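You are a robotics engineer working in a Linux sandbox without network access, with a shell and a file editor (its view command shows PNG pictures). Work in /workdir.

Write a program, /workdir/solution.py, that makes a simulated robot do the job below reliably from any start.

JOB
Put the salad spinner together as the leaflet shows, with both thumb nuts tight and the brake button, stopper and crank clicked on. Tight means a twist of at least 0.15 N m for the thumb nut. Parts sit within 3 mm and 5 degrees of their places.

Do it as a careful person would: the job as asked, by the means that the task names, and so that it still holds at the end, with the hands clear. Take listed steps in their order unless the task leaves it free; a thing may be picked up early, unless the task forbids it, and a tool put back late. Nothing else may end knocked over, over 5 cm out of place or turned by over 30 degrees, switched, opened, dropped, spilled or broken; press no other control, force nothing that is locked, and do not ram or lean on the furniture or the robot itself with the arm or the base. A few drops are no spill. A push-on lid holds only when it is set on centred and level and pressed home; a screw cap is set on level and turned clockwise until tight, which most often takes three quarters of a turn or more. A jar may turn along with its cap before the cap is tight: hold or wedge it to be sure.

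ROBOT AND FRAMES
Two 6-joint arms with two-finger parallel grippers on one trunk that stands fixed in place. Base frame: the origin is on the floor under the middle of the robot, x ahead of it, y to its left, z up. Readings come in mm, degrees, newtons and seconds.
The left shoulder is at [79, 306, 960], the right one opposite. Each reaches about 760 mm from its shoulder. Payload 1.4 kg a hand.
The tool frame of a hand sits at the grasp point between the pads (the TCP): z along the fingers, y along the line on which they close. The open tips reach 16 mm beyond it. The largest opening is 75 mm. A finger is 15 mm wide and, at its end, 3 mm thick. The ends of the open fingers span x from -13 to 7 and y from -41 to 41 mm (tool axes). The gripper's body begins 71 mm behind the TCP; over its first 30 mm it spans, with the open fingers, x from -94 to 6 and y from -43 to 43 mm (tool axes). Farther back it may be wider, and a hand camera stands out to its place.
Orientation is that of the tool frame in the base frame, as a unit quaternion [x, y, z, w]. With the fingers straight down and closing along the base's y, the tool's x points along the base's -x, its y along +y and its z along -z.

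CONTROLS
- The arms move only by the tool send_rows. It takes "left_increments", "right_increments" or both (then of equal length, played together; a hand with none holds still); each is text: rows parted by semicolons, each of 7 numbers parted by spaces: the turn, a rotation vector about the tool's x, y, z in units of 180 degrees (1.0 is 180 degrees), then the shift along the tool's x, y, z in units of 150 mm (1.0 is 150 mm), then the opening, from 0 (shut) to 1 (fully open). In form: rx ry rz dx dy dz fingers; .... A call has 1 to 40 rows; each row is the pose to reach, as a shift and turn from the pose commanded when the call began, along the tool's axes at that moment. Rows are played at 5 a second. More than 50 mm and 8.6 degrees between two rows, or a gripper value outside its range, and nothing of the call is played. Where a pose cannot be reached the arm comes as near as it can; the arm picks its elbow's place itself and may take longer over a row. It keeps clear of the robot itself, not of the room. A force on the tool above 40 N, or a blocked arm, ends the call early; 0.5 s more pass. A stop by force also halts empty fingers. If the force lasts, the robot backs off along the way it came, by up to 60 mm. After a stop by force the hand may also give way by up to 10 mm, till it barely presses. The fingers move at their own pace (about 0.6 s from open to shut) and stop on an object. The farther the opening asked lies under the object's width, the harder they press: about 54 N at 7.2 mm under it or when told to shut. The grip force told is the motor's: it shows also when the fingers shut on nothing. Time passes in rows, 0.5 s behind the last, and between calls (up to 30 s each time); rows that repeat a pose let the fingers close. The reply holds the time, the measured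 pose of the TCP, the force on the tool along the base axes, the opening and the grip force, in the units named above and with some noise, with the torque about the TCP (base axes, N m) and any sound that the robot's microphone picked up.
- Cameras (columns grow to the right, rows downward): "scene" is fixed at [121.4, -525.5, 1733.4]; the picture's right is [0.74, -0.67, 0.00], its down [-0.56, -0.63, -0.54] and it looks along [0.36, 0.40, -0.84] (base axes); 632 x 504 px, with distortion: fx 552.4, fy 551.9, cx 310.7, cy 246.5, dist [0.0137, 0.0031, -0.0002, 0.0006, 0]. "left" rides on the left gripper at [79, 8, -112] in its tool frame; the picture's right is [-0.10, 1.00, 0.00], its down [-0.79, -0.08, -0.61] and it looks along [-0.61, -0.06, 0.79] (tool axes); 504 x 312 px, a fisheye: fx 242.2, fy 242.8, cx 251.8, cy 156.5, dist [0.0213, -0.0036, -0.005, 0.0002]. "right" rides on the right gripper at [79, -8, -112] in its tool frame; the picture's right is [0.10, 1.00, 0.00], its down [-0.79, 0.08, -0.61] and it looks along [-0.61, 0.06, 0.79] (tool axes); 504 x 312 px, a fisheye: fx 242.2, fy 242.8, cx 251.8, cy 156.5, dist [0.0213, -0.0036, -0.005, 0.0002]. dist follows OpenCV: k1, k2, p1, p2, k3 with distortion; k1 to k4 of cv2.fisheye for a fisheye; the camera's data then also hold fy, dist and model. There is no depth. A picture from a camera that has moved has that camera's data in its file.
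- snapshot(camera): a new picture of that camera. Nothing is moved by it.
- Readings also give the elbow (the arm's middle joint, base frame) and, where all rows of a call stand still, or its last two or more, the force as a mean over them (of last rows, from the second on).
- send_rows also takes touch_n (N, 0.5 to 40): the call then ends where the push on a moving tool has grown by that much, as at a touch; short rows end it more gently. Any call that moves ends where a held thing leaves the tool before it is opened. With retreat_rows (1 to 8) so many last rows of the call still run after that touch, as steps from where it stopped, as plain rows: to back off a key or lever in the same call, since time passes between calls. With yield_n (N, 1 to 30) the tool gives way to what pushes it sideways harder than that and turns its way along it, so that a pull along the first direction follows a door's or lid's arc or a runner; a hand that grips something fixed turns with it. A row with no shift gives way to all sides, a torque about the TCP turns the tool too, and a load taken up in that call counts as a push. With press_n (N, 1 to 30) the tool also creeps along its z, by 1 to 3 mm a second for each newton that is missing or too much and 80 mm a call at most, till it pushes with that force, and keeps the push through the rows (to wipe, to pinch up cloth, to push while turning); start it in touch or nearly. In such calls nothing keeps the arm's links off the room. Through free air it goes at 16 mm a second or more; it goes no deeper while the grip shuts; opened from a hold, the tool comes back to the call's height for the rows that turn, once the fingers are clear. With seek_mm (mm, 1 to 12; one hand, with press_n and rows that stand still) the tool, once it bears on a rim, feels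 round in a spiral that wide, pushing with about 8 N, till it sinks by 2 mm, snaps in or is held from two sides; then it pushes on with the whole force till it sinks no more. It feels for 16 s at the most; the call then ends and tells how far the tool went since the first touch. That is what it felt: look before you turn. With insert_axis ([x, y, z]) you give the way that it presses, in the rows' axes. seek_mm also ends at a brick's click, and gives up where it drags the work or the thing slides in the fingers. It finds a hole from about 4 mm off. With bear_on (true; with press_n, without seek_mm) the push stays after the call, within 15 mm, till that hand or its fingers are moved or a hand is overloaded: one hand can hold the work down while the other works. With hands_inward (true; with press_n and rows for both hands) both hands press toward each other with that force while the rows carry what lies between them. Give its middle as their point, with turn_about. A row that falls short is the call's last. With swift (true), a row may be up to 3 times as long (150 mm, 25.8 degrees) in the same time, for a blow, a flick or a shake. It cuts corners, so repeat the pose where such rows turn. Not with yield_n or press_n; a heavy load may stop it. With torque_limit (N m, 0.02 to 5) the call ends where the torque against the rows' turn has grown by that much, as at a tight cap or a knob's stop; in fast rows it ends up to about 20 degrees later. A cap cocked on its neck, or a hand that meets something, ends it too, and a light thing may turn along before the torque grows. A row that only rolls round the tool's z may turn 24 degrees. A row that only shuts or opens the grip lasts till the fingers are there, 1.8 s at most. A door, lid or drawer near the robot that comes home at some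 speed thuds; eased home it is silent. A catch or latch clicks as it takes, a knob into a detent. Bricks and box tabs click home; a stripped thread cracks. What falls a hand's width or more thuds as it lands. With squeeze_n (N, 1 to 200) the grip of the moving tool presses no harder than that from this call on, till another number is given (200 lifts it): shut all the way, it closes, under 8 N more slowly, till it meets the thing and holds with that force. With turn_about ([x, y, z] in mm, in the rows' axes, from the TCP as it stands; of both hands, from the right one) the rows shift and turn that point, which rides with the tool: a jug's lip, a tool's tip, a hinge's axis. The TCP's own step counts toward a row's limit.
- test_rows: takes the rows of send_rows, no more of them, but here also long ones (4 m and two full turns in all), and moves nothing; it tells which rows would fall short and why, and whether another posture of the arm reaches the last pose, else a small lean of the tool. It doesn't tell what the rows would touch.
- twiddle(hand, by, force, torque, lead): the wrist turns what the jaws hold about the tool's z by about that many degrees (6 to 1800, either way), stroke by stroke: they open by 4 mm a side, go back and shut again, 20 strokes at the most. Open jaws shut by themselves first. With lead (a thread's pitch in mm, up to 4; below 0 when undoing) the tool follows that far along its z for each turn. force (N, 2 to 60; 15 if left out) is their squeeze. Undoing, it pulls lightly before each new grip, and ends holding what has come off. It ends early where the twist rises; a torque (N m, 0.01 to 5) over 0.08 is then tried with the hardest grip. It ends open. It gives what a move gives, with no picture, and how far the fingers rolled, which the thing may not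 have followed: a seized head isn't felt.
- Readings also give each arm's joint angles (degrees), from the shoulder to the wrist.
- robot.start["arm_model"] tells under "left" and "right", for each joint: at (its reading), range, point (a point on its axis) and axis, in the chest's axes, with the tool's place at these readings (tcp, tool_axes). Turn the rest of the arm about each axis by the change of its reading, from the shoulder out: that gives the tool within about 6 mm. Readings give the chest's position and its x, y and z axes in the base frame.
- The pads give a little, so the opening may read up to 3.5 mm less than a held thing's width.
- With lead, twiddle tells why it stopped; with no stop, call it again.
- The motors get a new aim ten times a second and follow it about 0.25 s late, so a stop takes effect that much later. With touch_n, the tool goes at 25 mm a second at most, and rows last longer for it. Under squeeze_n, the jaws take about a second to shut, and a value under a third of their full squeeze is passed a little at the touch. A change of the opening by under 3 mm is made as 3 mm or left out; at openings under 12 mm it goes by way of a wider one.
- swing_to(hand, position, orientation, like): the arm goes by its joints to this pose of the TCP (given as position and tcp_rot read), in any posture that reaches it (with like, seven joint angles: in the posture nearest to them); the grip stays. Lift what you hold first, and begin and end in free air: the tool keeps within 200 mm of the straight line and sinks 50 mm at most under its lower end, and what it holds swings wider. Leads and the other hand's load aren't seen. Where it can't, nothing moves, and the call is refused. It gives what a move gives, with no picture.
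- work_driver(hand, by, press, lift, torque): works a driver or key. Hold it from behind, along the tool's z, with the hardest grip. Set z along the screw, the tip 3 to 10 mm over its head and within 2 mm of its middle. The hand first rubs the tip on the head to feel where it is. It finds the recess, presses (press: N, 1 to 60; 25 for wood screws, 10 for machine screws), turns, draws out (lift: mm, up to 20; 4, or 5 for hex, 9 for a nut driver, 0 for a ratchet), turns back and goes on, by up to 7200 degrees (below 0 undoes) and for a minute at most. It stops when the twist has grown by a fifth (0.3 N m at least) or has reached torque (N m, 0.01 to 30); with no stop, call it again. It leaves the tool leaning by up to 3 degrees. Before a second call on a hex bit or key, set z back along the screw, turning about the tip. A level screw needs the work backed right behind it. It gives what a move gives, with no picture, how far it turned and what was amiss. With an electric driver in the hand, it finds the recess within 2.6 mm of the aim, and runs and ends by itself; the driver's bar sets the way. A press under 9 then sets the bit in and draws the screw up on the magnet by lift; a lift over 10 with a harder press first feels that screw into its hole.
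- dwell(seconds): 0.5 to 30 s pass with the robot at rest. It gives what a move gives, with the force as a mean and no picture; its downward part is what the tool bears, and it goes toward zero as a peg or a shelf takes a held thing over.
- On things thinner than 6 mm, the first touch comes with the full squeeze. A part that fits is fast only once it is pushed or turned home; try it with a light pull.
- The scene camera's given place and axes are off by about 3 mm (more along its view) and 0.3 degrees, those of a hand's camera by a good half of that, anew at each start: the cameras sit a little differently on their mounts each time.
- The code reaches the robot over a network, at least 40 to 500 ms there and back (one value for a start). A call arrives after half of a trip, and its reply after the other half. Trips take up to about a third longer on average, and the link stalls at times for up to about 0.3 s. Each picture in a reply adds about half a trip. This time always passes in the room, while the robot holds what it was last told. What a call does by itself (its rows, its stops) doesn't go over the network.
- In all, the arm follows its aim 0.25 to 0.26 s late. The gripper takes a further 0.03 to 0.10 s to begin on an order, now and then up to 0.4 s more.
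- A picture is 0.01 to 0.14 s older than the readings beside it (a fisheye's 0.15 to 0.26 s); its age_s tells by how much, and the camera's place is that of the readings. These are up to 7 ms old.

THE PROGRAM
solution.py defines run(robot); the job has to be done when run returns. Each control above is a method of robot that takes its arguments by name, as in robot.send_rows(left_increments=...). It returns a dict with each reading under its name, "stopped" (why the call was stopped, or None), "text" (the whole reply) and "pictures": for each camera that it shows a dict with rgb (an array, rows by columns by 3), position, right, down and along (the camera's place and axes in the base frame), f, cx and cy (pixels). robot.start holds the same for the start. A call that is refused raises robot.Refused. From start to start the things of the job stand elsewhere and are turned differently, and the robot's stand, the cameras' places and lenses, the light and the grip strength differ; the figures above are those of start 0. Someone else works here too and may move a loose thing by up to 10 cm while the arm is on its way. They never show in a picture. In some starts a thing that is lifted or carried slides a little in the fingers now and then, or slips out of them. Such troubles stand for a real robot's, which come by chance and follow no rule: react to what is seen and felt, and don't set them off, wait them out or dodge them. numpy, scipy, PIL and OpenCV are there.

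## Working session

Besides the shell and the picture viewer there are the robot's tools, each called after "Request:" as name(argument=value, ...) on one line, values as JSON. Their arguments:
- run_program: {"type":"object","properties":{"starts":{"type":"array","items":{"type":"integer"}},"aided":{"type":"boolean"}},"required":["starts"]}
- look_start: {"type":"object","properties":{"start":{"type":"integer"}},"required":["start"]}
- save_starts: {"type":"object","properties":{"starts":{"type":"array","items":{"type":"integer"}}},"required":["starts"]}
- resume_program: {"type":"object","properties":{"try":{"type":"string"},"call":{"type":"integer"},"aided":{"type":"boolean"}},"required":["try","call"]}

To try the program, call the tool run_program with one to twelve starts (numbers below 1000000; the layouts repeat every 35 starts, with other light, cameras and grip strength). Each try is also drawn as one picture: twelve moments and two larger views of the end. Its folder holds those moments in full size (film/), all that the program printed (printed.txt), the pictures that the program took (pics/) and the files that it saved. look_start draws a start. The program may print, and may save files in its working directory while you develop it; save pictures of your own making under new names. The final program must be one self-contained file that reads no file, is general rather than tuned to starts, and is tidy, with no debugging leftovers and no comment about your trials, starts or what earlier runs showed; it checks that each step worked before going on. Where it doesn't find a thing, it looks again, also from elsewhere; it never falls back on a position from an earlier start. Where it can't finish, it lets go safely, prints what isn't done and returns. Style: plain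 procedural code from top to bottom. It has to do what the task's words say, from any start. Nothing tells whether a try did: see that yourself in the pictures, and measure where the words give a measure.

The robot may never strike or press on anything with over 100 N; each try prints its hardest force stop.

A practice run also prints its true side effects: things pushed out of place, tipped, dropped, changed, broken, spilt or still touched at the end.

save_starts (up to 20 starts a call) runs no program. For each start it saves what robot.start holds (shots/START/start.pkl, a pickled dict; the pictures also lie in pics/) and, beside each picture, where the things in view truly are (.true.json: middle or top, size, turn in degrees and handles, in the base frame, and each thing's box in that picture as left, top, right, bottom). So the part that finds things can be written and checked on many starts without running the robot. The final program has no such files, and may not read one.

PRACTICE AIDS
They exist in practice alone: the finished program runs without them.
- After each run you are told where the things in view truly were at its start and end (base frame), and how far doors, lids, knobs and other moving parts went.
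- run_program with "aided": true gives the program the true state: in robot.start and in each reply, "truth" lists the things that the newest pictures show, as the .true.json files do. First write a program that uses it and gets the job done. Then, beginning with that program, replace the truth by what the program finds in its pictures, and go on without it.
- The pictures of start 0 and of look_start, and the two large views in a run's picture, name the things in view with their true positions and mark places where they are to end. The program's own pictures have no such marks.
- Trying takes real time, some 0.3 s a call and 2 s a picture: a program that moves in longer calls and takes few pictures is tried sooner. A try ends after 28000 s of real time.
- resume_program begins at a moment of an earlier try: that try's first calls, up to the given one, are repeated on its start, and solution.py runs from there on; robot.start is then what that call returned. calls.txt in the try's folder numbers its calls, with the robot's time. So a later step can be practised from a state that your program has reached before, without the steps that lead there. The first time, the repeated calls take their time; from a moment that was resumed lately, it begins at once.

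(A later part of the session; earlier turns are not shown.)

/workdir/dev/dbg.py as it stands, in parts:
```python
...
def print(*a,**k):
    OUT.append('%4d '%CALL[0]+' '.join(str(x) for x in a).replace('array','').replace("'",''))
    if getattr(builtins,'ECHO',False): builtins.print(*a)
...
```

Request:
run_program(starts=[220,221,222,223,224,225,226,227,228,229,230,231], aided=true)

```text
start 220: the program ran to its end; ended at 485 s after 195 calls; force stops 0; side effects: none; picture: runs/043_start220/film.png
truly, at the start (base frame, mm): spinner bowl middle [524.0, 35.0, 790.0], turned 115.0 degrees; spinner basket middle [576.0, 403.0, 792.0], turned -90.0 degrees; spinner lid middle [598.0, -206.0, 758.0], turned -85.0 degrees; yellow pinion middle [451.0, 439.0, 755.0], turned -90.0 degrees; blue idler gear middle [450.0, 369.0, 755.0], turned -90.0 degrees; white drive gear middle [450.0, 284.0, 766.0], turned -90.0 degrees; gear cover middle [576.0, 261.0, 753.0], turned -90.0 degrees; brake spring middle [400.0, -109.0, 753.0], turned -32.0 degrees; thumb nut middle [595.0, -353.0, 758.0], turned -85.0 degrees; thumb nut middle [537.0, -357.0, 758.0], turned -85.0 degrees; crank wheel middle [667.0, -347.0, 761.0], turned -85.0 degrees; brake button middle [475.0, -267.0, 754.0], turned -85.0 degrees; rinse stopper middle [480.0, -324.0, 754.0], turned -85.0 degrees; first spinner tray middle [530.0, 343.0, 748.0], turned -90.0 degrees; second spinner tray middle [574.0, -254.0, 747.0], turned -85.0 degrees
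truly, at the end (base frame, mm): spinner bowl middle [474.0, 62.0, 790.0], turned 48.0 degrees; spinner basket middle [469.0, 66.0, 798.0], turned -133.0 degrees; spinner lid middle [474.0, 61.0, 838.0], turned 48.0 degrees; yellow pinion middle [450.0, 439.0, 755.0], turned -90.0 degrees; blue idler gear middle [450.0, 369.0, 755.0], turned -90.0 degrees; white drive gear middle [435.0, 311.0, 760.0], turned -74.0 degrees; gear cover middle [575.0, 261.0, 753.0], turned -90.0 degrees; brake spring middle [400.0, -109.0, 753.0], turned -32.0 degrees; thumb nut middle [595.0, -353.0, 758.0], turned -85.0 degrees; thumb nut middle [537.0, -357.0, 758.0], turned -85.0 degrees; crank wheel middle [667.0, -347.0, 761.0], turned -85.0 degrees; brake button middle [475.0, -267.0, 754.0], turned -85.0 degrees; rinse stopper middle [480.0, -324.0, 754.0], turned -85.0 degrees; first spinner tray middle [530.0, 344.0, 748.0], turned -90.0 degrees; second spinner tray middle [574.0, -254.0, 747.0], turned -85.0 degrees; green napkin middle [721.0, 608.0, 757.0], its own corners [[802.0, 669.0, 741.0], [746.0, 568.0, 741.0], [728.0, 462.0, 741.0], [609.0, 689.0, 741.0]], 40% lying open
 194 FAILED KeyError(scene)

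start 221: the program ran to its end; ended at 473 s after 199 calls; force stops 0; side effects: none; picture: runs/043_start221/film.png
truly, at the start (base frame, mm): spinner bowl middle [476.0, -17.0, 790.0], turned -88.0 degrees; spinner basket middle [491.0, 320.0, 792.0], turned -93.0 degrees; spinner lid middle [500.0, -237.0, 758.0], turned -94.0 degrees; yellow pinion middle [367.0, 361.0, 755.0], turned -93.0 degrees; blue idler gear middle [364.0, 291.0, 755.0], turned -93.0 degrees; white drive gear middle [360.0, 206.0, 766.0], turned -93.0 degrees; gear cover middle [485.0, 178.0, 753.0], turned -93.0 degrees; brake spring middle [329.0, -84.0, 753.0], turned 144.0 degrees; thumb nut middle [474.0, -381.0, 758.0], turned -94.0 degrees; thumb nut middle [416.0, -377.0, 758.0], turned -94.0 degrees; crank wheel middle [547.0, -386.0, 761.0], turned -94.0 degrees; brake button middle [369.0, -278.0, 754.0], turned -94.0 degrees; rinse stopper middle [365.0, -335.0, 754.0], turned -94.0 degrees; first spinner tray middle [443.0, 262.0, 748.0], turned -93.0 degrees; second spinner tray middle [469.0, -280.0, 747.0], turned -94.0 degrees
truly, at the end (base frame, mm): spinner bowl middle [413.0, 36.0, 790.0], turned 57.0 degrees; spinner basket middle [408.0, 39.0, 798.0], turned -123.0 degrees; spinner lid middle [414.0, 36.0, 838.0], turned 56.0 degrees; yellow pinion middle [367.0, 361.0, 755.0], turned -93.0 degrees; blue idler gear middle [364.0, 291.0, 755.0], turned -93.0 degrees; white drive gear middle [360.0, 206.0, 766.0], turned -93.0 degrees; gear cover middle [485.0, 178.0, 753.0], turned -93.0 degrees; brake spring middle [329.0, -84.0, 753.0], turned 144.0 degrees; thumb nut middle [474.0, -381.0, 758.0], turned -94.0 degrees; thumb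 nut middle [416.0, -377.0, 758.0], turned -94.0 degrees; crank wheel middle [541.0, -364.0, 761.0], turned -100.0 degrees; brake button middle [369.0, -278.0, 754.0], turned -94.0 degrees; rinse stopper middle [365.0, -335.0, 754.0], turned -94.0 degrees; second spinner tray middle [469.0, -280.0, 747.0], turned -94.0 degrees; first spinner tray middle [443.0, 262.0, 748.0], turned -93.0 degrees; salad spinner leaflet middle [819.0, -102.0, 873.0], turned -73.0 degrees
 198 FAILED KeyError(scene)

start 222: the program ran to its end; ended at 512 s after 203 calls; force stops 0; side effects: none; picture: runs/043_start222/film.png
truly, at the start (base frame, mm): spinner bowl middle [517.0, 16.0, 790.0], turned -153.0 degrees; spinner basket middle [520.0, 383.0, 792.0], turned -88.0 degrees; spinner lid middle [539.0, -249.0, 758.0], turned -87.0 degrees; yellow pinion middle [393.0, 414.0, 755.0], turned -88.0 degrees; blue idler gear middle [395.0, 344.0, 755.0], turned -88.0 degrees; white drive gear middle [397.0, 259.0, 766.0], turned -88.0 degrees; gear cover middle [524.0, 241.0, 753.0], turned -88.0 degrees; brake spring middle [355.0, -98.0, 753.0], turned -105.0 degrees; thumb nut middle [532.0, -396.0, 758.0], turned -87.0 degrees; thumb nut middle [474.0, -400.0, 758.0], turned -87.0 degrees; crank wheel middle [605.0, -392.0, 761.0], turned -87.0 degrees; brake button middle [415.0, -308.0, 754.0], turned -87.0 degrees; rinse stopper middle [418.0, -365.0, 754.0], turned -87.0 degrees; first spinner tray middle [476.0, 322.0, 748.0], turned -88.0 degrees; second spinner tray middle [514.0, -297.0, 747.0], turned -87.0 degrees
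truly, at the end (base frame, mm): spinner bowl middle [387.0, 24.0, 790.0], turned -67.0 degrees; spinner basket middle [392.0, 27.0, 798.0], turned -127.0 degrees; spinner lid middle [539.0, -249.0, 758.0], turned -87.0 degrees; yellow pinion middle [393.0, 414.0, 755.0], turned -88.0 degrees; blue idler gear middle [395.0, 344.0, 755.0], turned -88.0 degrees; white drive gear middle [397.0, 259.0, 766.0], turned -88.0 degrees; gear cover middle [524.0, 241.0, 753.0], turned -88.0 degrees; brake spring middle [355.0, -98.0, 753.0], turned -105.0 degrees; thumb nut middle [532.0, -396.0, 758.0], turned -87.0 degrees; crank wheel middle [605.0, -392.0, 761.0], turned -87.0 degrees; first spinner tray middle [476.0, 322.0, 748.0], turned -88.0 degrees; second spinner tray middle [514.0, -297.0, 747.0], turned -87.0 degrees; salad spinner leaflet middle [837.0, 72.0, 873.0], turned -108.0 degrees
 203 FAILED Trouble(fit the lid)

start 223: the program ran to its end; ended at 373 s after 172 calls; force stops 0; side effects: none; picture: runs/043_start223/film.png
truly, at the start (base frame, mm): spinner bowl middle [439.0, -28.0, 790.0], turned 17.0 degrees; spinner basket middle [432.0, 330.0, 792.0], turned -88.0 degrees; spinner lid middle [449.0, -287.0, 758.0], turned -93.0 degrees; yellow pinion middle [305.0, 361.0, 755.0], turned -88.0 degrees; blue idler gear middle [307.0, 291.0, 755.0], turned -88.0 degrees; white drive gear middle [309.0, 206.0, 766.0], turned -88.0 degrees; gear cover middle [436.0, 188.0, 753.0], turned -88.0 degrees; brake spring middle [306.0, -211.0, 757.0], turned -120.0 degrees; thumb nut middle [426.0, -432.0, 758.0], turned -93.0 degrees; thumb nut middle [368.0, -429.0, 758.0], turned -93.0 degrees; crank wheel middle [499.0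, -436.0, 761.0], turned -93.0 degrees; brake button middle [319.0, -332.0, 754.0], turned -93.0 degrees; rinse stopper middle [316.0, -388.0, 754.0], turned -93.0 degrees; second spinner tray middle [419.0, -332.0, 747.0], turned -93.0 degrees; first spinner tray middle [387.0, 268.0, 748.0], turned -88.0 degrees
truly, at the end (base frame, mm): spinner bowl middle [310.0, 14.0, 790.0], turned -44.0 degrees; spinner basket middle [315.0, 19.0, 798.0], turned -164.0 degrees; spinner lid middle [310.0, 14.0, 838.0], turned -45.0 degrees; yellow pinion middle [305.0, 361.0, 755.0], turned -88.0 degrees; blue idler gear middle [307.0, 291.0, 755.0], turned -88.0 degrees; white drive gear middle [309.0, 206.0, 766.0], turned -88.0 degrees; gear cover middle [374.0, -401.0, 774.0], turned -118.0 degrees; brake spring middle [306.0, -210.0, 757.0], turned -120.0 degrees; thumb nut middle [426.0, -432.0, 758.0], turned -93.0 degrees; thumb nut middle [367.0, -430.0, 758.0], turned -93.0 degrees; crank wheel middle [498.0, -436.0, 761.0], turned -93.0 degrees; brake button middle [319.0, -331.0, 754.0], turned -93.0 degrees; rinse stopper middle [316.0, -388.0, 754.0], turned -93.0 degrees; second spinner tray middle [419.0, -331.0, 747.0], turned -93.0 degrees; first spinner tray middle [387.0, 268.0, 748.0], turned -88.0 degrees; green napkin middle [571.0, 557.0, 757.0], its own corners [[652.0, 619.0, 741.0], [596.0, 518.0, 741.0], [578.0, 411.0, 741.0], [460.0, 639.0, 741.0]], 40% lying open
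solution.py:1126: RuntimeWarning: overflow encountered in add
  return strain(hand, T) + strain(hand, shifted(T, UP * headroom(name))) / 2
 171 FAILED KeyError(scene)

start 224: the program ran to its end; ended at 1064 s after 417 calls; force stops 0; side effects: none; picture: runs/043_start224/film.png
truly, at the start (base frame, mm): spinner bowl middle [555.0, -72.0, 790.0], turned -78.0 degrees; spinner basket middle [565.0, 260.0, 792.0], turned -88.0 degrees; spinner lid middle [608.0, -370.0, 758.0], turned -101.0 degrees; yellow pinion middle [438.0, 290.0, 755.0], turned -88.0 degrees; blue idler gear middle [441.0, 220.0, 755.0], turned -88.0 degrees; white drive gear middle [443.0, 135.0, 766.0], turned -88.0 degrees; gear cover middle [570.0, 118.0, 753.0], turned -88.0 degrees; brake spring middle [447.0, -207.0, 753.0], turned -85.0 degrees; thumb nut middle [566.0, -510.0, 758.0], turned -101.0 degrees; thumb nut middle [509.0, -499.0, 758.0], turned -101.0 degrees; crank wheel middle [637.0, -524.0, 761.0], turned -101.0 degrees; brake button middle [473.0, -396.0, 754.0], turned -101.0 degrees; rinse stopper middle [463.0, -452.0, 754.0], turned -101.0 degrees; first spinner tray middle [521.0, 198.0, 748.0], turned -88.0 degrees; second spinner tray middle [572.0, -410.0, 747.0], turned -101.0 degrees
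truly, at the end (base frame, mm): spinner bowl middle [444.0, -28.0, 790.0], turned -136.0 degrees; spinner basket middle [449.0, -32.0, 798.0], turned -127.0 degrees; spinner lid middle [445.0, -28.0, 838.0], turned -136.0 degrees; yellow pinion middle [438.0, 290.0, 755.0], turned -88.0 degrees; blue idler gear middle [441.0, 220.0, 755.0], turned -88.0 degrees; white drive gear middle [443.0, 135.0, 766.0], turned -88.0 degrees; gear cover middle [570.0, 118.0, 753.0], turned -88.0 degrees; brake spring middle [447.0, -207.0, 753.0], turned -85.0 degrees; thumb nut middle [566.0, -510.0, 758.0], turned -101.0 degrees; thumb nut middle [509.0, -499.0, 758.0], turned -101.0 degrees; crank wheel middle [637.0, -524.0, 761.0], turned -101.0 degrees; brake button middle [503.0, -329.0, 754.0], turned 19.0 degrees; rinse stopper middle [463.0, -452.0, 754.0], turned -101.0 degrees; second spinner tray middle [572.0, -410.0, 747.0], turned -101.0 degrees; first spinner tray middle [521.0, 198.0, 748.0], turned -88.0 degrees
 416 FAILED KeyError(scene)

start 225: the program ran to its end; ended at 440 s after 185 calls; force stops 0; side effects: none; picture: runs/043_start225/film.png
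truly, at the start (base frame, mm): spinner bowl middle [471.0, -9.0, 790.0], turned 90.0 degrees; spinner basket middle [516.0, 327.0, 792.0], turned -89.0 degrees; spinner lid middle [518.0, -276.0, 758.0], turned -91.0 degrees; yellow pinion middle [390.0, 359.0, 755.0], turned -89.0 degrees; blue idler gear middle [391.0, 289.0, 755.0], turned -89.0 degrees; white drive gear middle [393.0, 204.0, 766.0], turned -89.0 degrees; gear cover middle [520.0, 185.0, 753.0], turned -89.0 degrees; brake spring middle [471.0, -146.0, 753.0], turned 140.0 degrees; thumb nut middle [500.0, -422.0, 758.0], turned -91.0 degrees; thumb nut middle [442.0, -421.0, 758.0], turned -91.0 degrees; crank wheel middle [573.0, -423.0, 761.0], turned -91.0 degrees; brake button middle [390.0, -325.0, 754.0], turned -91.0 degrees; rinse stopper middle [389.0, -382.0, 754.0], turned -91.0 degrees; second spinner tray middle [490.0, -322.0, 747.0], turned -91.0 degrees; first spinner tray middle [472.0, 266.0, 748.0], turned -89.0 degrees
truly, at the end (base frame, mm): spinner bowl middle [395.0, 0.0, 790.0], turned 47.0 degrees; spinner basket middle [390.0, 4.0, 798.0], turned -133.0 degrees; spinner lid middle [394.0, 0.0, 838.0], turned 48.0 degrees; yellow pinion middle [390.0, 359.0, 755.0], turned -89.0 degrees; blue idler gear middle [391.0, 289.0, 755.0], turned -89.0 degrees; white drive gear middle [393.0, 204.0, 766.0], turned -89.0 degrees; gear cover middle [479.0, -220.0, 758.0], turned 140.0 degrees; brake spring middle [471.0, -146.0, 753.0], turned 140.0 degrees; thumb nut middle [500.0, -418.0, 758.0], turned -92.0 degrees; thumb nut middle [442.0, -416.0, 758.0], turned -92.0 degrees; crank wheel middle [573.0, -420.0, 761.0], turned -92.0 degrees; brake button middle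 [391.0, -320.0, 754.0], turned -92.0 degrees; rinse stopper middle [389.0, -377.0, 754.0], turned -92.0 degrees; second spinner tray middle [491.0, -318.0, 747.0], turned -92.0 degrees; salad spinner leaflet middle [794.0, -24.0, 873.0], turned -102.0 degrees
solution.py:1126: RuntimeWarning: overflow encountered in add
  return strain(hand, T) + strain(hand, shifted(T, UP * headroom(name))) / 2
 184 FAILED KeyError(scene)

start 226: the program ran to its end; ended at 483 s after 180 calls; force stops 0; side effects: none; picture: runs/043_start226/film.png
truly, at the start (base frame, mm): spinner bowl middle [411.0, -64.0, 790.0], turned -87.0 degrees; spinner basket middle [538.0, 282.0, 792.0], turned -93.0 degrees; spinner lid middle [525.0, -320.0, 758.0], turned -90.0 degrees; yellow pinion middle [414.0, 324.0, 755.0], turned -93.0 degrees; blue idler gear middle [410.0, 254.0, 755.0], turned -93.0 degrees; white drive gear middle [406.0, 169.0, 766.0], turned -93.0 degrees; gear cover middle [530.0, 140.0, 753.0], turned -93.0 degrees; brake spring middle [586.0, -153.0, 753.0], turned 161.0 degrees; thumb nut middle [510.0, -466.0, 758.0], turned -90.0 degrees; thumb nut middle [452.0, -467.0, 758.0], turned -90.0 degrees; crank wheel middle [583.0, -466.0, 761.0], turned -90.0 degrees; brake button middle [398.0, -372.0, 754.0], turned -90.0 degrees; rinse stopper middle [398.0, -429.0, 754.0], turned -90.0 degrees; second spinner tray middle [498.0, -366.0, 747.0], turned -90.0 degrees; first spinner tray middle [489.0, 225.0, 748.0], turned -93.0 degrees
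truly, at the end (base frame, mm): spinner bowl middle [402.0, -14.0, 790.0], turned 46.0 degrees; spinner basket middle [398.0, -9.0, 798.0], turned -134.0 degrees; spinner lid middle [403.0, -13.0, 838.0], turned 45.0 degrees; yellow pinion middle [414.0, 324.0, 755.0], turned -93.0 degrees; blue idler gear middle [410.0, 254.0, 755.0], turned -93.0 degrees; white drive gear middle [406.0, 169.0, 766.0], turned -93.0 degrees; gear cover middle [530.0, 140.0, 753.0], turned -93.0 degrees; brake spring middle [547.0, -27.0, 747.0], turned -165.0 degrees; thumb nut middle [510.0, -466.0, 758.0], turned -90.0 degrees; thumb nut middle [452.0, -467.0, 758.0], turned -90.0 degrees; crank wheel middle [583.0, -466.0, 761.0], turned -90.0 degrees; brake button middle [398.0, -372.0, 754.0], turned -90.0 degrees; rinse stopper middle [398.0, -429.0, 754.0], turned -90.0 degrees; salad spinner leaflet middle [817.0, -144.0, 873.0], turned -78.0 degrees; second spinner tray middle [498.0, -366.0, 747.0], turned -90.0 degrees; first spinner tray middle [489.0, 225.0, 748.0], turned -93.0 degrees
solution.py:1126: RuntimeWarning: overflow encountered in add
  return strain(hand, T) + strain(hand, shifted(T, UP * headroom(name))) / 2
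 179 FAILED KeyError(scene)

start 227: the program ran to its end; ended at 356 s after 153 calls; force stops 0; side effects: none; picture: runs/043_start227/film.png
truly, at the start (base frame, mm): spinner bowl middle [371.0, -36.0, 790.0], turned -17.0 degrees; spinner basket middle [446.0, 345.0, 792.0], turned -90.0 degrees; spinner lid middle [464.0, -277.0, 758.0], turned -88.0 degrees; yellow pinion middle [320.0, 380.0, 755.0], turned -90.0 degrees; blue idler gear middle [320.0, 310.0, 755.0], turned -90.0 degrees; white drive gear middle [320.0, 225.0, 766.0], turned -90.0 degrees; gear cover middle [446.0, 203.0, 753.0], turned -90.0 degrees; brake spring middle [278.0, -183.0, 753.0], turned -123.0 degrees; thumb nut middle [453.0, -423.0, 758.0], turned -88.0 degrees; thumb nut middle [395.0, -425.0, 758.0], turned -88.0 degrees; crank wheel middle [525.0, -421.0, 761.0], turned -88.0 degrees; brake button middle [338.0, -332.0, 754.0], turned -88.0 degrees; rinse stopper middle [339.0, -389.0, 754.0], turned -88.0 degrees; second spinner tray middle [437.0, -324.0, 747.0], turned -88.0 degrees; first spinner tray middle [400.0, 285.0, 748.0], turned -90.0 degrees; salad spinner leaflet middle [716.0, -18.0, 873.0], turned -99.0 degrees
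truly, at the end (base frame, mm): spinner bowl middle [380.0, -106.0, 817.0], turned -29.0 degrees; spinner basket middle [379.0, -111.0, 824.0], turned -178.0 degrees; spinner lid middle [362.0, -146.0, 837.0], turned -29.0 degrees; yellow pinion middle [320.0, 380.0, 755.0], turned -90.0 degrees; blue idler gear middle [320.0, 310.0, 755.0], turned -90.0 degrees; white drive gear middle [320.0, 225.0, 766.0], turned -90.0 degrees; gear cover middle [394.0, -247.0, 757.0], turned 149.0 degrees; brake spring middle [278.0, -183.0, 753.0], turned -123.0 degrees; thumb nut middle [451.0, -423.0, 758.0], turned -89.0 degrees; thumb nut middle [393.0, -423.0, 758.0], turned -89.0 degrees; crank wheel middle [524.0, -422.0, 761.0], turned -89.0 degrees; brake button middle [338.0, -329.0, 754.0], turned -89.0 degrees; rinse stopper middle [338.0, -386.0, 754.0], turned -89.0 degrees; second spinner tray middle [438.0, -323.0, 747.0], turned -89.0 degrees; salad spinner leaflet middle [716.0, -18.0, 873.0], turned -99.0 degrees
solution.py:1126: RuntimeWarning: overflow encountered in add
  return strain(hand, T) + strain(hand, shifted(T, UP * headroom(name))) / 2
 152 FAILED KeyError(scene)

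start 228: the program ran to its end; ended at 491 s after 199 calls; force stops 0; side effects: none; picture: runs/043_start228/film.png
truly, at the start (base frame, mm): spinner bowl middle [427.0, -169.0, 790.0], turned 172.0 degrees; spinner basket middle [417.0, 204.0, 792.0], turned -91.0 degrees; spinner lid middle [472.0, -394.0, 758.0], turned -92.0 degrees; yellow pinion middle [291.0, 241.0, 755.0], turned -91.0 degrees; blue idler gear middle [290.0, 171.0, 755.0], turned -91.0 degrees; white drive gear middle [289.0, 86.0, 766.0], turned -91.0 degrees; gear cover middle [415.0, 62.0, 753.0], turned -91.0 degrees; brake spring middle [288.0, -267.0, 753.0], turned 84.0 degrees; thumb nut middle [452.0, -539.0, 758.0], turned -92.0 degrees; thumb nut middle [394.0, -538.0, 758.0], turned -92.0 degrees; crank wheel middle [525.0, -542.0, 761.0], turned -92.0 degrees; brake button middle [343.0, -441.0, 754.0], turned -92.0 degrees; rinse stopper middle [342.0, -498.0, 754.0], turned -92.0 degrees; second spinner tray middle [443.0, -439.0, 747.0], turned -92.0 degrees; first spinner tray middle [370.0, 145.0, 748.0], turned -91.0 degrees; salad spinner leaflet middle [694.0, -50.0, 873.0], turned -88.0 degrees
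truly, at the end (base frame, mm): spinner bowl middle [331.0, -73.0, 790.0], turned -176.0 degrees; spinner basket middle [331.0, -80.0, 798.0], turned -116.0 degrees; spinner lid middle [331.0, -74.0, 838.0], turned -176.0 degrees; yellow pinion middle [291.0, 241.0, 755.0], turned -91.0 degrees; blue idler gear middle [290.0, 171.0, 755.0], turned -91.0 degrees; white drive gear middle [265.0, 76.0, 765.0], turned -93.0 degrees; gear cover middle [415.0, 62.0, 753.0], turned -91.0 degrees; brake spring middle [288.0, -267.0, 753.0], turned 84.0 degrees; thumb nut middle [452.0, -539.0, 758.0], turned -92.0 degrees; thumb nut middle [394.0, -538.0, 758.0], turned -92.0 degrees; crank wheel middle [525.0, -542.0, 761.0], turned -92.0 degrees; brake button middle [343.0, -441.0, 754.0], turned -92.0 degrees; rinse stopper middle [342.0, -498.0, 754.0], turned -92.0 degrees; first spinner tray middle [370.0, 145.0, 748.0], turned -91.0 degrees; second spinner tray middle [443.0, -439.0, 747.0], turned -92.0 degrees; salad spinner leaflet middle [694.0, -50.0, 873.0], turned -88.0 degrees
 198 FAILED KeyError(scene)

start 229: the program ran to its end; ended at 387 s after 184 calls; force stops 0; side effects: none; picture: runs/043_start229/film.png
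truly, at the start (base frame, mm): spinner bowl middle [478.0, -144.0, 790.0], turned -90.0 degrees; spinner basket middle [514.0, 174.0, 792.0], turned -86.0 degrees; spinner lid middle [523.0, -454.0, 758.0], turned -88.0 degrees; yellow pinion middle [386.0, 201.0, 755.0], turned -86.0 degrees; blue idler gear middle [391.0, 131.0, 755.0], turned -86.0 degrees; white drive gear middle [396.0, 46.0, 766.0], turned -86.0 degrees; gear cover middle [523.0, 33.0, 753.0], turned -86.0 degrees; brake spring middle [377.0, -276.0, 753.0], turned -158.0 degrees; thumb nut middle [512.0, -600.0, 758.0], turned -88.0 degrees; thumb nut middle [454.0, -602.0, 758.0], turned -88.0 degrees; crank wheel middle [585.0, -598.0, 761.0], turned -88.0 degrees; brake button middle [397.0, -509.0, 754.0], turned -88.0 degrees; rinse stopper middle [399.0, -566.0, 754.0], turned -88.0 degrees; first spinner tray middle [472.0, 111.0, 748.0], turned -86.0 degrees; second spinner tray middle [497.0, -501.0, 747.0], turned -88.0 degrees
truly, at the end (base frame, mm): spinner bowl middle [478.0, -144.0, 790.0], turned -91.0 degrees; spinner basket middle [485.0, -144.0, 798.0], turned -90.0 degrees; spinner lid middle [478.0, -145.0, 838.0], turned -91.0 degrees; blue idler gear middle [391.0, 131.0, 755.0], turned -86.0 degrees; white drive gear middle [396.0, 46.0, 766.0], turned -86.0 degrees; gear cover middle [523.0, 33.0, 753.0], turned -86.0 degrees; brake spring middle [377.0, -276.0, 753.0], turned -158.0 degrees; thumb nut middle [512.0, -600.0, 758.0], turned -88.0 degrees; thumb nut middle [454.0, -602.0, 758.0], turned -88.0 degrees; crank wheel middle [572.0, -614.0, 761.0], turned -81.0 degrees; brake button middle [397.0, -509.0, 754.0], turned -88.0 degrees; rinse stopper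 middle [399.0, -566.0, 754.0], turned -88.0 degrees; second spinner tray middle [497.0, -501.0, 747.0], turned -88.0 degrees; first spinner tray middle [472.0, 111.0, 748.0], turned -86.0 degrees; salad spinner leaflet middle [804.0, -233.0, 873.0], turned -107.0 degrees; green napkin middle [621.0, 407.0, 757.0], its own corners [[702.0, 469.0, 741.0], [646.0, 368.0, 741.0], [628.0, 261.0, 741.0], [510.0, 489.0, 741.0]], 40% lying open
 183 FAILED KeyError(scene)

start 230: the program ran to its end; ended at 390 s after 175 calls; force stops 0; side effects: none; picture: runs/043_start230/film.png
truly, at the start (base frame, mm): spinner bowl middle [447.0, -109.0, 790.0], turned 18.0 degrees; spinner basket middle [463.0, 256.0, 792.0], turned -90.0 degrees; spinner lid middle [498.0, -388.0, 758.0], turned -95.0 degrees; yellow pinion middle [337.0, 290.0, 755.0], turned -90.0 degrees; blue idler gear middle [338.0, 220.0, 755.0], turned -90.0 degrees; white drive gear middle [338.0, 135.0, 766.0], turned -90.0 degrees; gear cover middle [464.0, 114.0, 753.0], turned -90.0 degrees; brake spring middle [299.0, -326.0, 753.0], turned 24.0 degrees; thumb nut middle [470.0, -532.0, 758.0], turned -95.0 degrees; thumb nut middle [412.0, -527.0, 758.0], turned -95.0 degrees; crank wheel middle [542.0, -538.0, 761.0], turned -95.0 degrees; brake button middle [366.0, -428.0, 754.0], turned -95.0 degrees; rinse stopper middle [361.0, -484.0, 754.0], turned -95.0 degrees; first spinner tray middle [418.0, 196.0, 748.0], turned -90.0 degrees; second spinner tray middle [466.0, -431.0, 747.0], turned -95.0 degrees; green napkin middle [621.0, 457.0, 757.0], its own corners [[702.0, 519.0, 741.0], [646.0, 418.0, 741.0], [628.0, 311.0, 741.0], [510.0, 539.0, 741.0]], 40%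 lying open
truly, at the end (base frame, mm): spinner bowl middle [354.0, -56.0, 790.0], turned 36.0 degrees; spinner basket middle [351.0, -51.0, 798.0], turned -144.0 degrees; spinner lid middle [355.0, -56.0, 838.0], turned 35.0 degrees; yellow pinion middle [337.0, 290.0, 755.0], turned -90.0 degrees; blue idler gear middle [338.0, 220.0, 755.0], turned -90.0 degrees; white drive gear middle [338.0, 135.0, 766.0], turned -90.0 degrees; gear cover middle [464.0, 114.0, 753.0], turned -90.0 degrees; brake spring middle [299.0, -326.0, 753.0], turned 24.0 degrees; thumb nut middle [470.0, -532.0, 758.0], turned -95.0 degrees; thumb nut middle [412.0, -527.0, 758.0], turned -95.0 degrees; crank wheel middle [542.0, -538.0, 761.0], turned -95.0 degrees; brake button middle [352.0, -413.0, 759.0], turned -168.0 degrees; rinse stopper middle [361.0, -484.0, 754.0], turned -95.0 degrees; second spinner tray middle [466.0, -431.0, 747.0], turned -95.0 degrees; first spinner tray middle [418.0, 196.0, 748.0], turned -90.0 degrees; green napkin middle [621.0, 457.0, 757.0], its own corners [[702.0, 519.0, 741.0], [646.0, 418.0, 741.0], [628.0, 311.0, 741.0], [510.0, 539.0, 741.0]], 40% lying open
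solution.py:1126: RuntimeWarning: overflow encountered in add
  return strain(hand, T) + strain(hand, shifted(T, UP * headroom(name))) / 2
 174 FAILED KeyError(scene)

start 231: the program ran to its end; ended at 404 s after 178 calls; force stops 0; side effects: none; picture: runs/043_start231/film.png
truly, at the start (base frame, mm): spinner bowl middle [456.0, -85.0, 790.0], turned 165.0 degrees; spinner basket middle [496.0, 245.0, 792.0], turned -90.0 degrees; spinner lid middle [494.0, -366.0, 758.0], turned -88.0 degrees; yellow pinion middle [370.0, 280.0, 755.0], turned -90.0 degrees; blue idler gear middle [370.0, 210.0, 755.0], turned -90.0 degrees; white drive gear middle [370.0, 125.0, 766.0], turned -90.0 degrees; gear cover middle [496.0, 103.0, 753.0], turned -90.0 degrees; brake spring middle [461.0, -223.0, 753.0], turned -150.0 degrees; thumb nut middle [483.0, -512.0, 758.0], turned -88.0 degrees; thumb nut middle [425.0, -514.0, 758.0], turned -88.0 degrees; crank wheel middle [556.0, -510.0, 761.0], turned -88.0 degrees; brake button middle [368.0, -421.0, 754.0], turned -88.0 degrees; rinse stopper middle [370.0, -478.0, 754.0], turned -88.0 degrees; first spinner tray middle [450.0, 185.0, 748.0], turned -90.0 degrees; second spinner tray middle [467.0, -413.0, 747.0], turned -88.0 degrees
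truly, at the end (base frame, mm): spinner bowl middle [363.0, -61.0, 790.0], turned -120.0 degrees; spinner basket middle [368.0, -65.0, 798.0], turned -120.0 degrees; spinner lid middle [363.0, -62.0, 838.0], turned -121.0 degrees; yellow pinion middle [370.0, 280.0, 755.0], turned -90.0 degrees; blue idler gear middle [370.0, 210.0, 755.0], turned -90.0 degrees; white drive gear middle [370.0, 125.0, 766.0], turned -90.0 degrees; gear cover middle [403.0, -437.0, 766.0], turned -112.0 degrees; brake spring middle [461.0, -223.0, 753.0], turned -150.0 degrees; thumb nut middle [483.0, -512.0, 758.0], turned -88.0 degrees; thumb nut middle [425.0, -514.0, 758.0], turned -88.0 degrees; crank wheel middle [556.0, -510.0, 761.0], turned -88.0 degrees; brake button middle [363.0, -424.0, 754.0], turned -87.0 degrees; rinse stopper middle [369.0, -479.0, 754.0], turned -88.0 degrees; second spinner tray middle [467.0, -413.0, 747.0], turned -88.0 degrees; first spinner tray middle [450.0, 185.0, 748.0], turned -90.0 degrees; green napkin middle [621.0, 457.0, 757.0], its own corners [[702.0, 519.0, 741.0], [646.0, 418.0, 741.0], [628.0, 311.0, 741.0], [510.0, 539.0, 741.0]], 40% lying open
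solution.py:1126: RuntimeWarning: overflow encountered in add
  return strain(hand, T) + strain(hand, shifted(T, UP * headroom(name))) / 2
 177 FAILED KeyError(scene)
```

```bash
cd /workdir/runs; for s in 222 224; do echo == $s; grep -v -E "^ *[0-9]+ +(arrive|off|press|turn)" 043_start$s/out.txt | cut -c1-170 | awk 'NR>1' | head -64; done
```

```text
== 222
  44   candidate 2.04 [ 403. -114.  740.] E[48.0 -15.9 -0.0 y0 t0]
  44   candidate 0.73 [475. 186. 744.] E[120.4 283.7 4.0 y0 t0]
  46   look spring right (q0.91, ([-0.1,  6.6,  0. , -0. , -0. ,  0. ]), E[-35.1 9.0 4.0 y0 t0])
  48   look spring right (q0.91, ([-0.7, -1.1, -0. ,  0. , -0. ,  0. ]), E[-35.8 7.9 4.0 y0 t0])
  51   look bowl left (q0.91, ([-0. ,  0.7, -0.2, -0.2,  0.1,  0.1]), E[32.8 -4.7 0.3 y6 t0])
  51 sites 360 now 54 best 24 [473.  39.] -147
  51 plan bowl left cost 5.5 grip [ 41.75 -72.31  74.  ] q [-37.  23.  22. -56.  -8. -89.] [-53.  50. -23. -31.  11.  11.] tilt 13
  51   to [430.  20.] -60
  53   pick look bowl q0.87 [-1.7 -1.2  0.  -0.3  0.1 -0.3] E[31.1 -5.9 0.4 y6 t0]
  55   pick look bowl q0.86 [-0.3  0.5  0.5 -0.4  0.1 -0.1] E[30.9 -5.4 0.9 y6 t0]
  58   lowered 1 [-0.8  0.2  0.1  0.1 -0.1  0.1] [-0.9, 0.3, 0.4]
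  61   held bowl q0.34 [ 0.3 -1.1  1.3  0.4 -0.9 -2.1] gap 4.0 E[29.6 -0.5 -4.4 y10 t1]
  63   held bowl q0.40 [ 0.1 -1.7  0.4  1.8  1.5 -3.4] gap 4.0 E[29.9 -6.1 -3.0 y6 t5]
  72   look bowl left (q0.93, ([ 7.2,  3.6,  1. , -0.6,  0.3, -0.7]), E[34.9 -9.1 1.3 y6 t0])
  72 sites 336 now 28 best 26 [428.  17.] -61
  74   look bowl left (q0.90, ([ 0.2, -0.3, -0.2, -0.6,  0.2, -0.5]), E[35.1 -9.4 1.1 y6 t0])
  76   look basket left (q0.91, ([ 1.4, -1.3, -0.6,  0.4, -0.2, -0. ]), E[-1.9 1.3 -1.1 y6 t0])
  76 plan basket left cost 0.9 grip [ 0.  0. 55.] q [ 10.  54. -27. -34.  -2. -10.] [-39.  45. -12. -40.  -1.   1.] tilt 8
  78   pick look basket q0.86 [-0.6  1.6  0.2  0.2  0.2  0. ] E[-2.5 2.8 -0.9 y6 t0]
  80   pick look basket q0.90 [-0.   0.2  0.1  0.5  0.1 -0. ] E[-2.5 3.0 -0.7 y6 t0]
  84   lowered 2 [-0.2 -0.1 -0.5  0.6  0.2 -0.1] [-1.5, -0.3, 0.2]
  87   held basket q0.88 [-1.6 -0.1  0.5  0.5  0.1 -0. ] gap 20.8 E[-3.5 1.0 -0.3 y6 t2]
  89   held basket q0.84 [-0.2  0.  -0.2  0.1  0.  -0. ] gap 20.8 E[34.0 -8.8 1.4 y6 t2]
  89   base bowl (q0.89, ([ 0.1, -0.3,  1.3, -0.2,  0. , -0.2]), E[35.3 -9.7 2.4 y6 t0])
  91   held basket q0.89 [ 0.   0.1  0.1 -0.1 -0.1 -0. ] gap 20.8 E[35.3 -8.4 1.3 y6 t1]
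  91   base bowl (q0.82, ([-0.5,  0.4, -0.8, -0.4,  0.2, -0. ]), E[34.8 -9.3 1.6 y6 t0])
  95   lowered 2 [-2.   1.4 -4.9  0.4  0.6  0. ] [-0.8, -0.5, -0.3]
 100   insert basket try 0 0 0 height 0.0
 105   check basket left q0.87 [-1.1 -1.9 -0.3 -0.8 -0.3  0. ] R[-0.8 -0.5 1.0 y-60 t0]
 107   look bowl left (q0.88, ([-1.6, -1.4, -0.2, -0.7,  0.4, -0.2]), E[33.3 -10.7 1.4 y6 t0])
 110   look lid right (q0.83, ([-0.3, -0.2, -0.8, -0.2, -0. ,  0. ]), E[-17.8 30.5 -1.4 y7 t0])
 110 plan lid right cost 2.3 grip [-54.   0.   3.] q [ 11.  48.  -4. -67.   2.   0.] [ 41.  47. -23. -47.  -2. -10.] tilt 24
 112   base bowl None
 112 trouble: the bowl doesnt show
 118   look bowl left (q0.89, ([ 1.3,  2. ,  0. , -0.5,  0.3,  0.2]), E[34.6 -8.7 1.4 y6 t0])
 120   look bowl left (q0.88, ([ 0.3,  0.6,  0. , -0.4,  0.2,  0.2]), E[34.8 -8.1 1.4 y6 t0])
 123   look lid right (q0.82, ([ 0.2,  0.1,  0.5, -0.3, -0. , -0. ]), E[-17.6 30.6 -0.9 y7 t0])
 123 plan lid right cost 2.3 grip [-54.   0.   3.] q [ 11.  48.  -4. -67.   2.   0.] [ 41.  48. -25. -46.  -2. -10.] tilt 24
 125   base bowl None
 125 trouble: the bowl doesnt show
 131   look bowl left (q0.87, ([-0.5, -1.4,  0.2, -0.6,  0.2, -0.1]), E[34.3 -9.5 1.6 y6 t0])
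 133   look bowl left (q0.86, ([-0.9, -0.8, -0.4, -0.6,  0.3, -0.2]), E[33.4 -10.3 1.2 y6 t0])
 136   look lid right (q0.72, ([ 0.3, -0.2, -0.2, -0.2, -0. , -0. ]), E[-17.3 30.4 -1.1 y7 t0])
 136 plan lid right cost 2.3 grip [-54.   0.   3.] q [ 11.  48.  -4. -67.   2.   0.] [ 41.  47. -23. -47.  -2. -10.] tilt 24
 138   base bowl None
 138 trouble: the bowl doesnt show
 144   look bowl left (q0.85, ([ 0.5,  0.5,  0.3, -0.7,  0.3, -0.1]), E[33.9 -9.7 1.6 y6 t0])
 146   look bowl left (q0.85, ([ 0.4,  0.1,  0. , -0.5,  0.3, -0. ]), E[34.3 -9.7 1.6 y6 t0])
 149   look lid right (q0.78, ([ 0.3, -0.3,  0.3,  0.1, -0. , -0. ]), E[-17.0 30.1 -0.8 y7 t0])
 149 plan lid right cost 2.3 grip [-54.   0.   3.] q [ 11.  48.  -4. -66.   2.   0.] [ 41.  48. -24. -46.  -2. -10.] tilt 24
 151   base bowl None
 151 trouble: the bowl doesnt show
 157   look bowl left (q0.81, ([-0.2, -0. , -0.2, -0.7,  0.1,  0.1]), E[34.1 -9.7 1.3 y6 t0])
 159   look bowl left (q0.86, ([-0.5, -0.1,  0.2, -0.5,  0.4, -0.2]), E[33.6 -9.8 1.5 y6 t0])
 162   look lid right (q0.82, ([-0.6,  0.6, -0.3, -0.4, -0. ,  0.1]), E[-17.6 30.7 -1.1 y7 t0])
 162 plan lid right cost 2.3 grip [-54.   0.   3.] q [ 11.  48.  -4. -67.   2.   0.] [ 41.  48. -24. -46.  -2. -10.] tilt 24
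 164   base bowl None
 164 trouble: the bowl doesnt show
 170   look bowl left (q0.86, ([ 0.4, -0.5,  0. , -0.6,  0.2, -0. ]), E[34.0 -10.3 1.6 y6 t0])
 172   look bowl left (q0.86, ([ 0.5, -0.3, -0.5, -0.8, -0.3,  0.5]), E[34.5 -10.5 1.1 y6 t0])
 175   look lid right (q0.82, ([ 0. , -0.3, -0. , -0.2, -0.1, -0.1]), E[-17.6 30.4 -1.1 y7 t0])
 175 plan lid right cost 2.3 grip [-54.   0.   3.] q [ 11.  48.  -4. -67.   2.   0.] [ 41.  48. -24. -47.  -2.  -9.] tilt 24
 177   base bowl None
 177 trouble: the bowl doesnt show
== 224
  44   candidate 0.94 [752.  68. 740.] E[305.0 274.5 -0.0 y0 t0]
  44   candidate 0.93 [ 535. -297.  744.] E[88.1 -90.3 4.0 y0 t0]
  44   candidate 0.86 [ 360. -172.  740.] E[-86.7 35.3 0.0 y0 t0]
  46   look spring right (q0.91, ([-1.7,  3.8, -0. , -0. , -0. , -0. ]), E[-0.5 -1.3 -0.0 y0 t0])
  48   look spring right (q0.91, ([-0.1,  1.6,  0. , -0. , -0. , -0. ]), E[-0.6 0.3 -0.0 y0 t0])
  50   look bowl right (q0.87, ([ 0.1,  0.3, -0.5, -0.1,  0.1, -0.1]), E[0.3 -1.2 -0.0 y-0 t0])
  50 sites 360 now 152 best 54 [561. -72.] -78
  50 plan bowl left cost 1.7 grip [-63.96 -53.67  74.  ] q [-32.  55. -32. -38.  -1.  86.] [-28.  53. -28. -33.  -9.  25.] tilt 10
  50   to [450. -40.] -135
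  53   pick look bowl q0.85 [ 3.1 -0.6  1.5 -0.2  0.6  0.8] E[3.4 -1.8 1.5 y1 t0]
  55   pick look bowl q0.85 [ 1.5 -1.6  2.4 -0.5  0.2  1.3] E[4.9 -3.4 3.9 y2 t0]
  60   lowered 3 [-1.2  0.6 -1.3  0.4  0.3  0. ] [-0.8, -0.2, 0.5]
  63   held bowl q0.40 [-0.5  1.5  0.1 -1.7 -1.1  2.2] gap 3.0 E[-0.3 -4.5 -0.5 y-1 t3]
  65   held bowl q0.90 [-0.3  5.9  1.9 -4.  -0.7  1.7] gap 3.0 E[-0.2 -5.9 1.8 y0 t4]
  75   look bowl right (q0.88, ([ 2.5,  0.2,  0.3,  0. , -0.1, -0.8]), E[1.1 -0.7 0.3 y-0 t0])
  75 sites 168 now 50 best 50 [443. -27.] -136
  77   look bowl right (q0.89, ([-0.2,  0.6,  0.1, -0. , -0. , -0.4]), E[0.9 -0.2 0.3 y-0 t0])
  80   look basket left (q0.89, ([-1. ,  0.7, -1.8,  0.2,  0.2,  0. ]), E[2.1 0.4 -2.3 y-0 t0])
  80 plan basket left cost 1.0 grip [ 0.  0. 55.] q [ -5.  49. -20. -50.  -0.   2.] [-42.  49. -21. -48.  -3.  -9.] tilt 16
  82   pick look basket q0.88 [-0.4 -0.1 -0.6  0.2  0.3  0. ] E[1.7 0.3 -2.9 y-0 t0]
  84   pick look basket q0.88 [-0.4 -0.6 -0.7  0.3  0.2 -0. ] E[1.3 -0.3 -3.6 y-0 t0]
  88   lowered 2 [-1.1 -0.7 -0.5 -0.1  0.2 -0.1] [-2.4, 0.4, 0.1]
  91   held basket q0.45 [ 1.8 -1.4 -0.6 -0.4 -1.9  0. ] gap 20.2 E[-0.6 -0.3 10.5 y-3 t0]
  93   held basket q0.24 [-0.3  0.2  0.5 -0.2 -0.3  0. ] gap 20.2 E[0.5 3.9 14.7 y-3 t2]
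  93   base bowl (q0.91, ([ 1.9,  0.7, -1.1,  1.3, -0.3,  0. ]), E[2.8 0.5 -0.8 y-0 t0])
  95   held basket q0.52 [-0.3  1.5 -4.3  0.1 -0.1  0. ] gap 20.2 E[-2.0 2.4 18.4 y-2 t2]
  95   base bowl (q0.82, ([-0.7,  0.7,  0.8,  1. , -0.3, -0. ]), E[2.1 1.0 0.0 y-0 t0])
 104   lowered 2 [-2.1  0.1  3.5  0.1  0.3 -0.1] [-1.5, 1.7, 6.1]
 107   insert basket try 0 0 0 height 18.5
 111   held basket q0.40 [ 1.  -0.2 -4.3  1.1  1.8  0. ] gap 20.2 E[-0.4 2.4 18.7 y-3 t3]
 111   base bowl (q0.61, ([-0.3,  0.2,  0.8,  0.8, -0.1,  0. ]), E[1.7 1.0 0.8 y-0 t0])
 118   lowered 2 [-0.8 -0.6  2.7 -0.2  0.  -0.1] [-4.0, 2.6, 3.9]
 121   insert basket try 0 0 0 height 17.8
 125   held basket q0.40 [ 0.  -1.  -4.9  2.3  1.6  0. ] gap 20.4 E[-1.7 4.6 22.8 y-4 t3]
 125   base bowl (q0.77, ([ 0.6,  0.5,  0.2,  1.2, -0.2,  0. ]), E[1.3 1.4 1.0 y-0 t0])
 134   lowered 2 [-2.   1.1  5.5  0.   0.2 -0.1] [-3.1, 2.3, 6.0]
 137   insert basket try 2.5 0 0 height 20.6
 141   held basket q0.33 [ 0.4 -1.  -3.9  2.   1.9  0. ] gap 20.2 E[-0.8 2.2 22.6 y-5 t5]
 141   base bowl None
 147   lowered 2 [ 2.  -2.7  5.5 -0.5 -0.4 -0.1] [-3.4, 2.0, 5.8]
 150   insert basket try -2.5 0 0 height 20.7
 154   held basket q0.14 [-0.3 -1.9 -1.8  1.8  1.3  0. ] gap 20.2 E[-0.3 2.0 21.9 y-6 t6]
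 154   base bowl (q0.86, ([-0.6, -2.7,  1.5, -0.2,  0.3,  0. ]), E[0.7 -1.6 2.6 y-0 t0])
 156   held basket q0.44 [ 1.9 -4.1 -0.4  2.5  3.7  0. ] gap 20.2 E[-4.5 3.0 19.5 y-6 t6]
 156   base bowl (q0.92, ([-0.9, -0.7, -0.2, -0.4,  0.4,  0. ]), E[-0.2 -2.3 2.4 y-0 t0])
 165   lowered 2 [-1.3  0.   2.4 -0.2  0.3  0. ] [-2.1, 1.3, 4.1]
 168   insert basket try 0 2.2 0 height 17.0
 172   held basket q0.34 [ 0.4 -1.7 -1.8  0.3  2.2  0. ] gap 20.2 E[-1.2 0.3 19.5 y-6 t5]
 172   base bowl (q0.88, ([ 0.7, -0.4,  0.5, -0.4,  0.4, -0. ]), E[-0.4 -1.6 2.9 y-0 t0])
 180   lowered 2 [ 1.   0.2  2.  -0.  -0.2 -0.2] [-3.2, 3.3, 3.8]
 183   insert basket try 0 -2.2 0 height 17.1
 187   held basket q0.32 [-0.  -1.8 -2.2  1.1  2.   0. ] gap 20.2 E[-0.3 2.0 19.9 y-7 t5]
 187   base bowl (q0.87, ([ 0.7,  0.4,  0. , -0.4,  0.3, -0. ]), E[0.4 -1.2 2.9 y-0 t0])
 194   lowered 2 [-0.6  1.1  4.   0.  -0.  -0.1] [-2.7, 3.0, 4.7]
 197   insert basket try 5 0 0 height 18.2
 201   held basket q0.31 [ 0.4 -1.7 -3.3  0.6  2.7  0. ] gap 20.2 E[0.3 1.1 19.7 y-7 t6]
 201   base bowl (q0.87, ([ 0.7, -0.4,  0.3, -0.4,  0.2, -0. ]), E[1.2 -1.5 3.2 y-0 t0])
 210   lowered 2 [ 2.9 -4.6  1.8 -0.7 -0.4 -0.2] [-2.7, 1.2, 3.0]
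 213   insert basket try -5 0 0 height 16.6
 217   held basket q0.19 [ 2.  -1.5 -2.5  1.6  2.9  0. ] gap 20.2 E[-0.5 1.7 20.2 y-7 t7]
 217   base bowl (q0.91, ([-0.4, -0.4, -0.3, -0.1,  0.3, -0. ]), E[0.8 -1.8 2.9 y-0 t0])
 219   held basket q0.43 [ 0.3 -3.9  0.6  0.6  2.8  0. ] gap 20.2 E[-2.8 2.9 16.3 y-7 t6]
 219   base bowl (q0.88, ([-0.9, -0.5, -0.4, -0.3,  0.4,  0. ]), E[0.0 -2.3 2.5 y-0 t0])
 229   lowered 3 [-1.7  0.8  0.1  0.1  0.3 -0.1] [-3.1, 3.5, 4.0]
```

```bash
cd /workdir/runs; for s in 220 221 223 225 226 227 228 229 230 231; do echo == $s; grep -E "trouble|plan cover|!!" 043_start$s/out.txt | cut -c1-170 | head; done
```

```text
== 220
 119 trouble: the bowl doesnt show
 174 setup trouble cover neither hand can take the cover to its place
== 221
 176 setup trouble cover neither hand can take the cover to its place
== 223
 151 plan cover right cost 38.5 grip [55.  0.  4.] q [ 45.  68. -38. -59.  27.  38.] [-46.  57.  12. -30.  63. -51.] tilt 40
== 225
 162 plan cover left cost 179769313486231570814527423731704356798070567525844996598917476803157260780028538760589558632766878171540458953514382464234321326889464182768467
== 226
 158 setup trouble cover neither hand can take the cover to its place
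== 227
 133 plan cover left cost 179769313486231570814527423731704356798070567525844996598917476803157260780028538760589558632766878171540458953514382464234321326889464182768467
== 228
 179 setup trouble cover neither hand can take the cover to its place
== 229
 109   !! stopped in row 8 (right hand): the held thing left the tool; the commanded pose is now the measured one None
 109 trouble: the right arm was stopped: stopped in row 8 (right hand): the held thing left the tool; the commanded pose is now the measured one
 163 setup trouble cover neither hand can take the cover to its place
== 230
 154 setup trouble cover neither hand can take the cover to its place
== 231
 155 plan cover right cost 20.4 grip [55.  0.  4.] q [ 34.  68. -38. -54.  33.  49.] [-46.  61.   2. -24.  65. -50.] tilt 40
```

```bash
cd /workdir/runs; grep -B4 -A8 "trouble: the bowl" 043_start220/out.txt | cut -c1-150; grep -E "trouble|insert|held lid" 043_start224/out.txt | tail -12 | cut -c1-150; python3 - <<'E'
import glob,re
for f in sorted(glob.glob('/workdir/runs/0[34]*/out.txt')):
    rows=[]
    for l in open(f):
        m=re.match(r' *(\d+) +held (.*?) q(\S+) .*E\[(\S+) (\S+) (\S+) y(\S+) t(\d+)',l)
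        if m and (abs(float(m[6]))>5.5 or int(m[8])>6) and m[2]!='bowl': rows.append('%s %s q%s z%s t%s'%(m[1],m[2],m[3],m[6],m[8]))
    if rows: print(f.split('/')[-2],len(rows),rows[:5])
E
```

```text
 114   look bowl left (q0.79, ([ 0.2, -1.4, -0.8, -0.5, -0.1,  0.6]), E[1.6 -2.0 0.2 y-1 t0])
 117   look lid right (q0.85, ([-0.4, -0.6, -0.4,  0.1,  0.1, -0.1]), E[1.4 -1.3 -1.0 y-0 t0])
 117 plan lid right cost 4.5 grip [-54.   0.   3.] q [ 18.  64. -37. -47. -16. -41.] [ 39.  45. -21. -39.  23.  66.] tilt 24
 119   base bowl None
 119 trouble: the bowl doesnt show
 125   look bowl left (q0.78, ([ 0.5,  1.7,  0.2, -0.6,  0.1,  0.4]), E[2.0 -0.3 0.4 y-1 t0])
 127   look bowl left (q0.80, ([ 0.4,  0.1, -0.1, -0.6, -0.1,  0.4]), E[2.4 -0.1 0.3 y-1 t0])
 130   look lid right (q0.86, ([0.2, 0.8, 0.1, 0.1, 0. , 0.2]), E[1.5 -0.5 -0.9 y-0 t0])
 130 plan lid right cost 4.5 grip [-54.   0.   3.] q [ 18.  64. -37. -47. -16. -41.] [ 39.  46. -22. -38.  23.  66.] tilt 24
 132   base bowl (q0.66, ([-1.6,  1.5,  1.3,  0.7,  0.1,  1.1]), E[0.8 1.4 1.5 y-0 t0])
 134   pick look lid q0.83 [ 1.6 -1.3  1.6 -0.1  0.  -0.4] E[3.2 -1.9 0.7 y-0 t0]
 136   pick look lid q0.85 [-0.7 -0.2 -1.4 -0.1  0.1 -0. ] E[2.5 -2.0 -0.7 y-0 t0]
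 137     off [ 2.64 -1.45] [-5.2 -0.3  0.  -0.5]
 232   insert basket try 3 2.5 0 height 15.1
 247   insert basket try -3 -2.5 0 height 15.9
 264   insert basket try 3 -2.5 0 height 15.3
 283   insert basket try -3 2.5 0 height 14.3
 285 trouble: the basket wont go into its place
 329   insert basket try 0 0 0 height 0.4
 343 trouble: the lid isnt where it was
 365   held lid q0.75 [ 0.7 -0.8 -0.2  0.1  0.2  0. ] gap 21.0 E[-1.0 -2.1 -0.5 y0 t4]
 367   held lid q0.62 [-0.2 -0.2  0.1 -0.2  0.  -0.2] gap 21.0 E[1.0 -1.9 0.6 y-0 t2]
 369   held lid q0.62 [ 0.   0.  -0.2  0.   0.1 -0. ] gap 21.0 E[0.1 -1.4 -0.1 y-1 t1]
 386   insert lid try 0 0 0 height 1.5
 396 setup trouble cover neither hand can take the cover to its place
035_start31 1 ['905 crank q0.43 z2.1 t11']
035_start33 1 ['555 lid q0.75 z5.8 t0']
035_start9 7 ['590 drive gear q0.36 z6.4 t21', '592 drive gear q0.52 z3.3 t21', '594 drive gear q0.49 z3.8 t20', '606 drive gear q0.54 z3.2 t20', '620 drive gear q0.47 z3.0 t20']
038_start43 1 ['198 idler gear q0.84 z6.0 t3']
038_start54 1 ['454 idler gear q0.76 z5.9 t3']
039_start99 2 ['306 cover q0.88 z6.1 t1', '308 cover q0.88 z6.1 t1']
041_start130 2 ['772 spring q0.68 z7.3 t1', '774 spring q0.53 z6.8 t1']
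041_start131 1 ['782 spring q0.67 z6.4 t1']
043_start224 16 ['91 basket q0.45 z10.5 t0', '93 basket q0.24 z14.7 t2', '95 basket q0.52 z18.4 t2', '111 basket q0.40 z18.7 t3', '125 basket q0.40 z22.8 t3']
```

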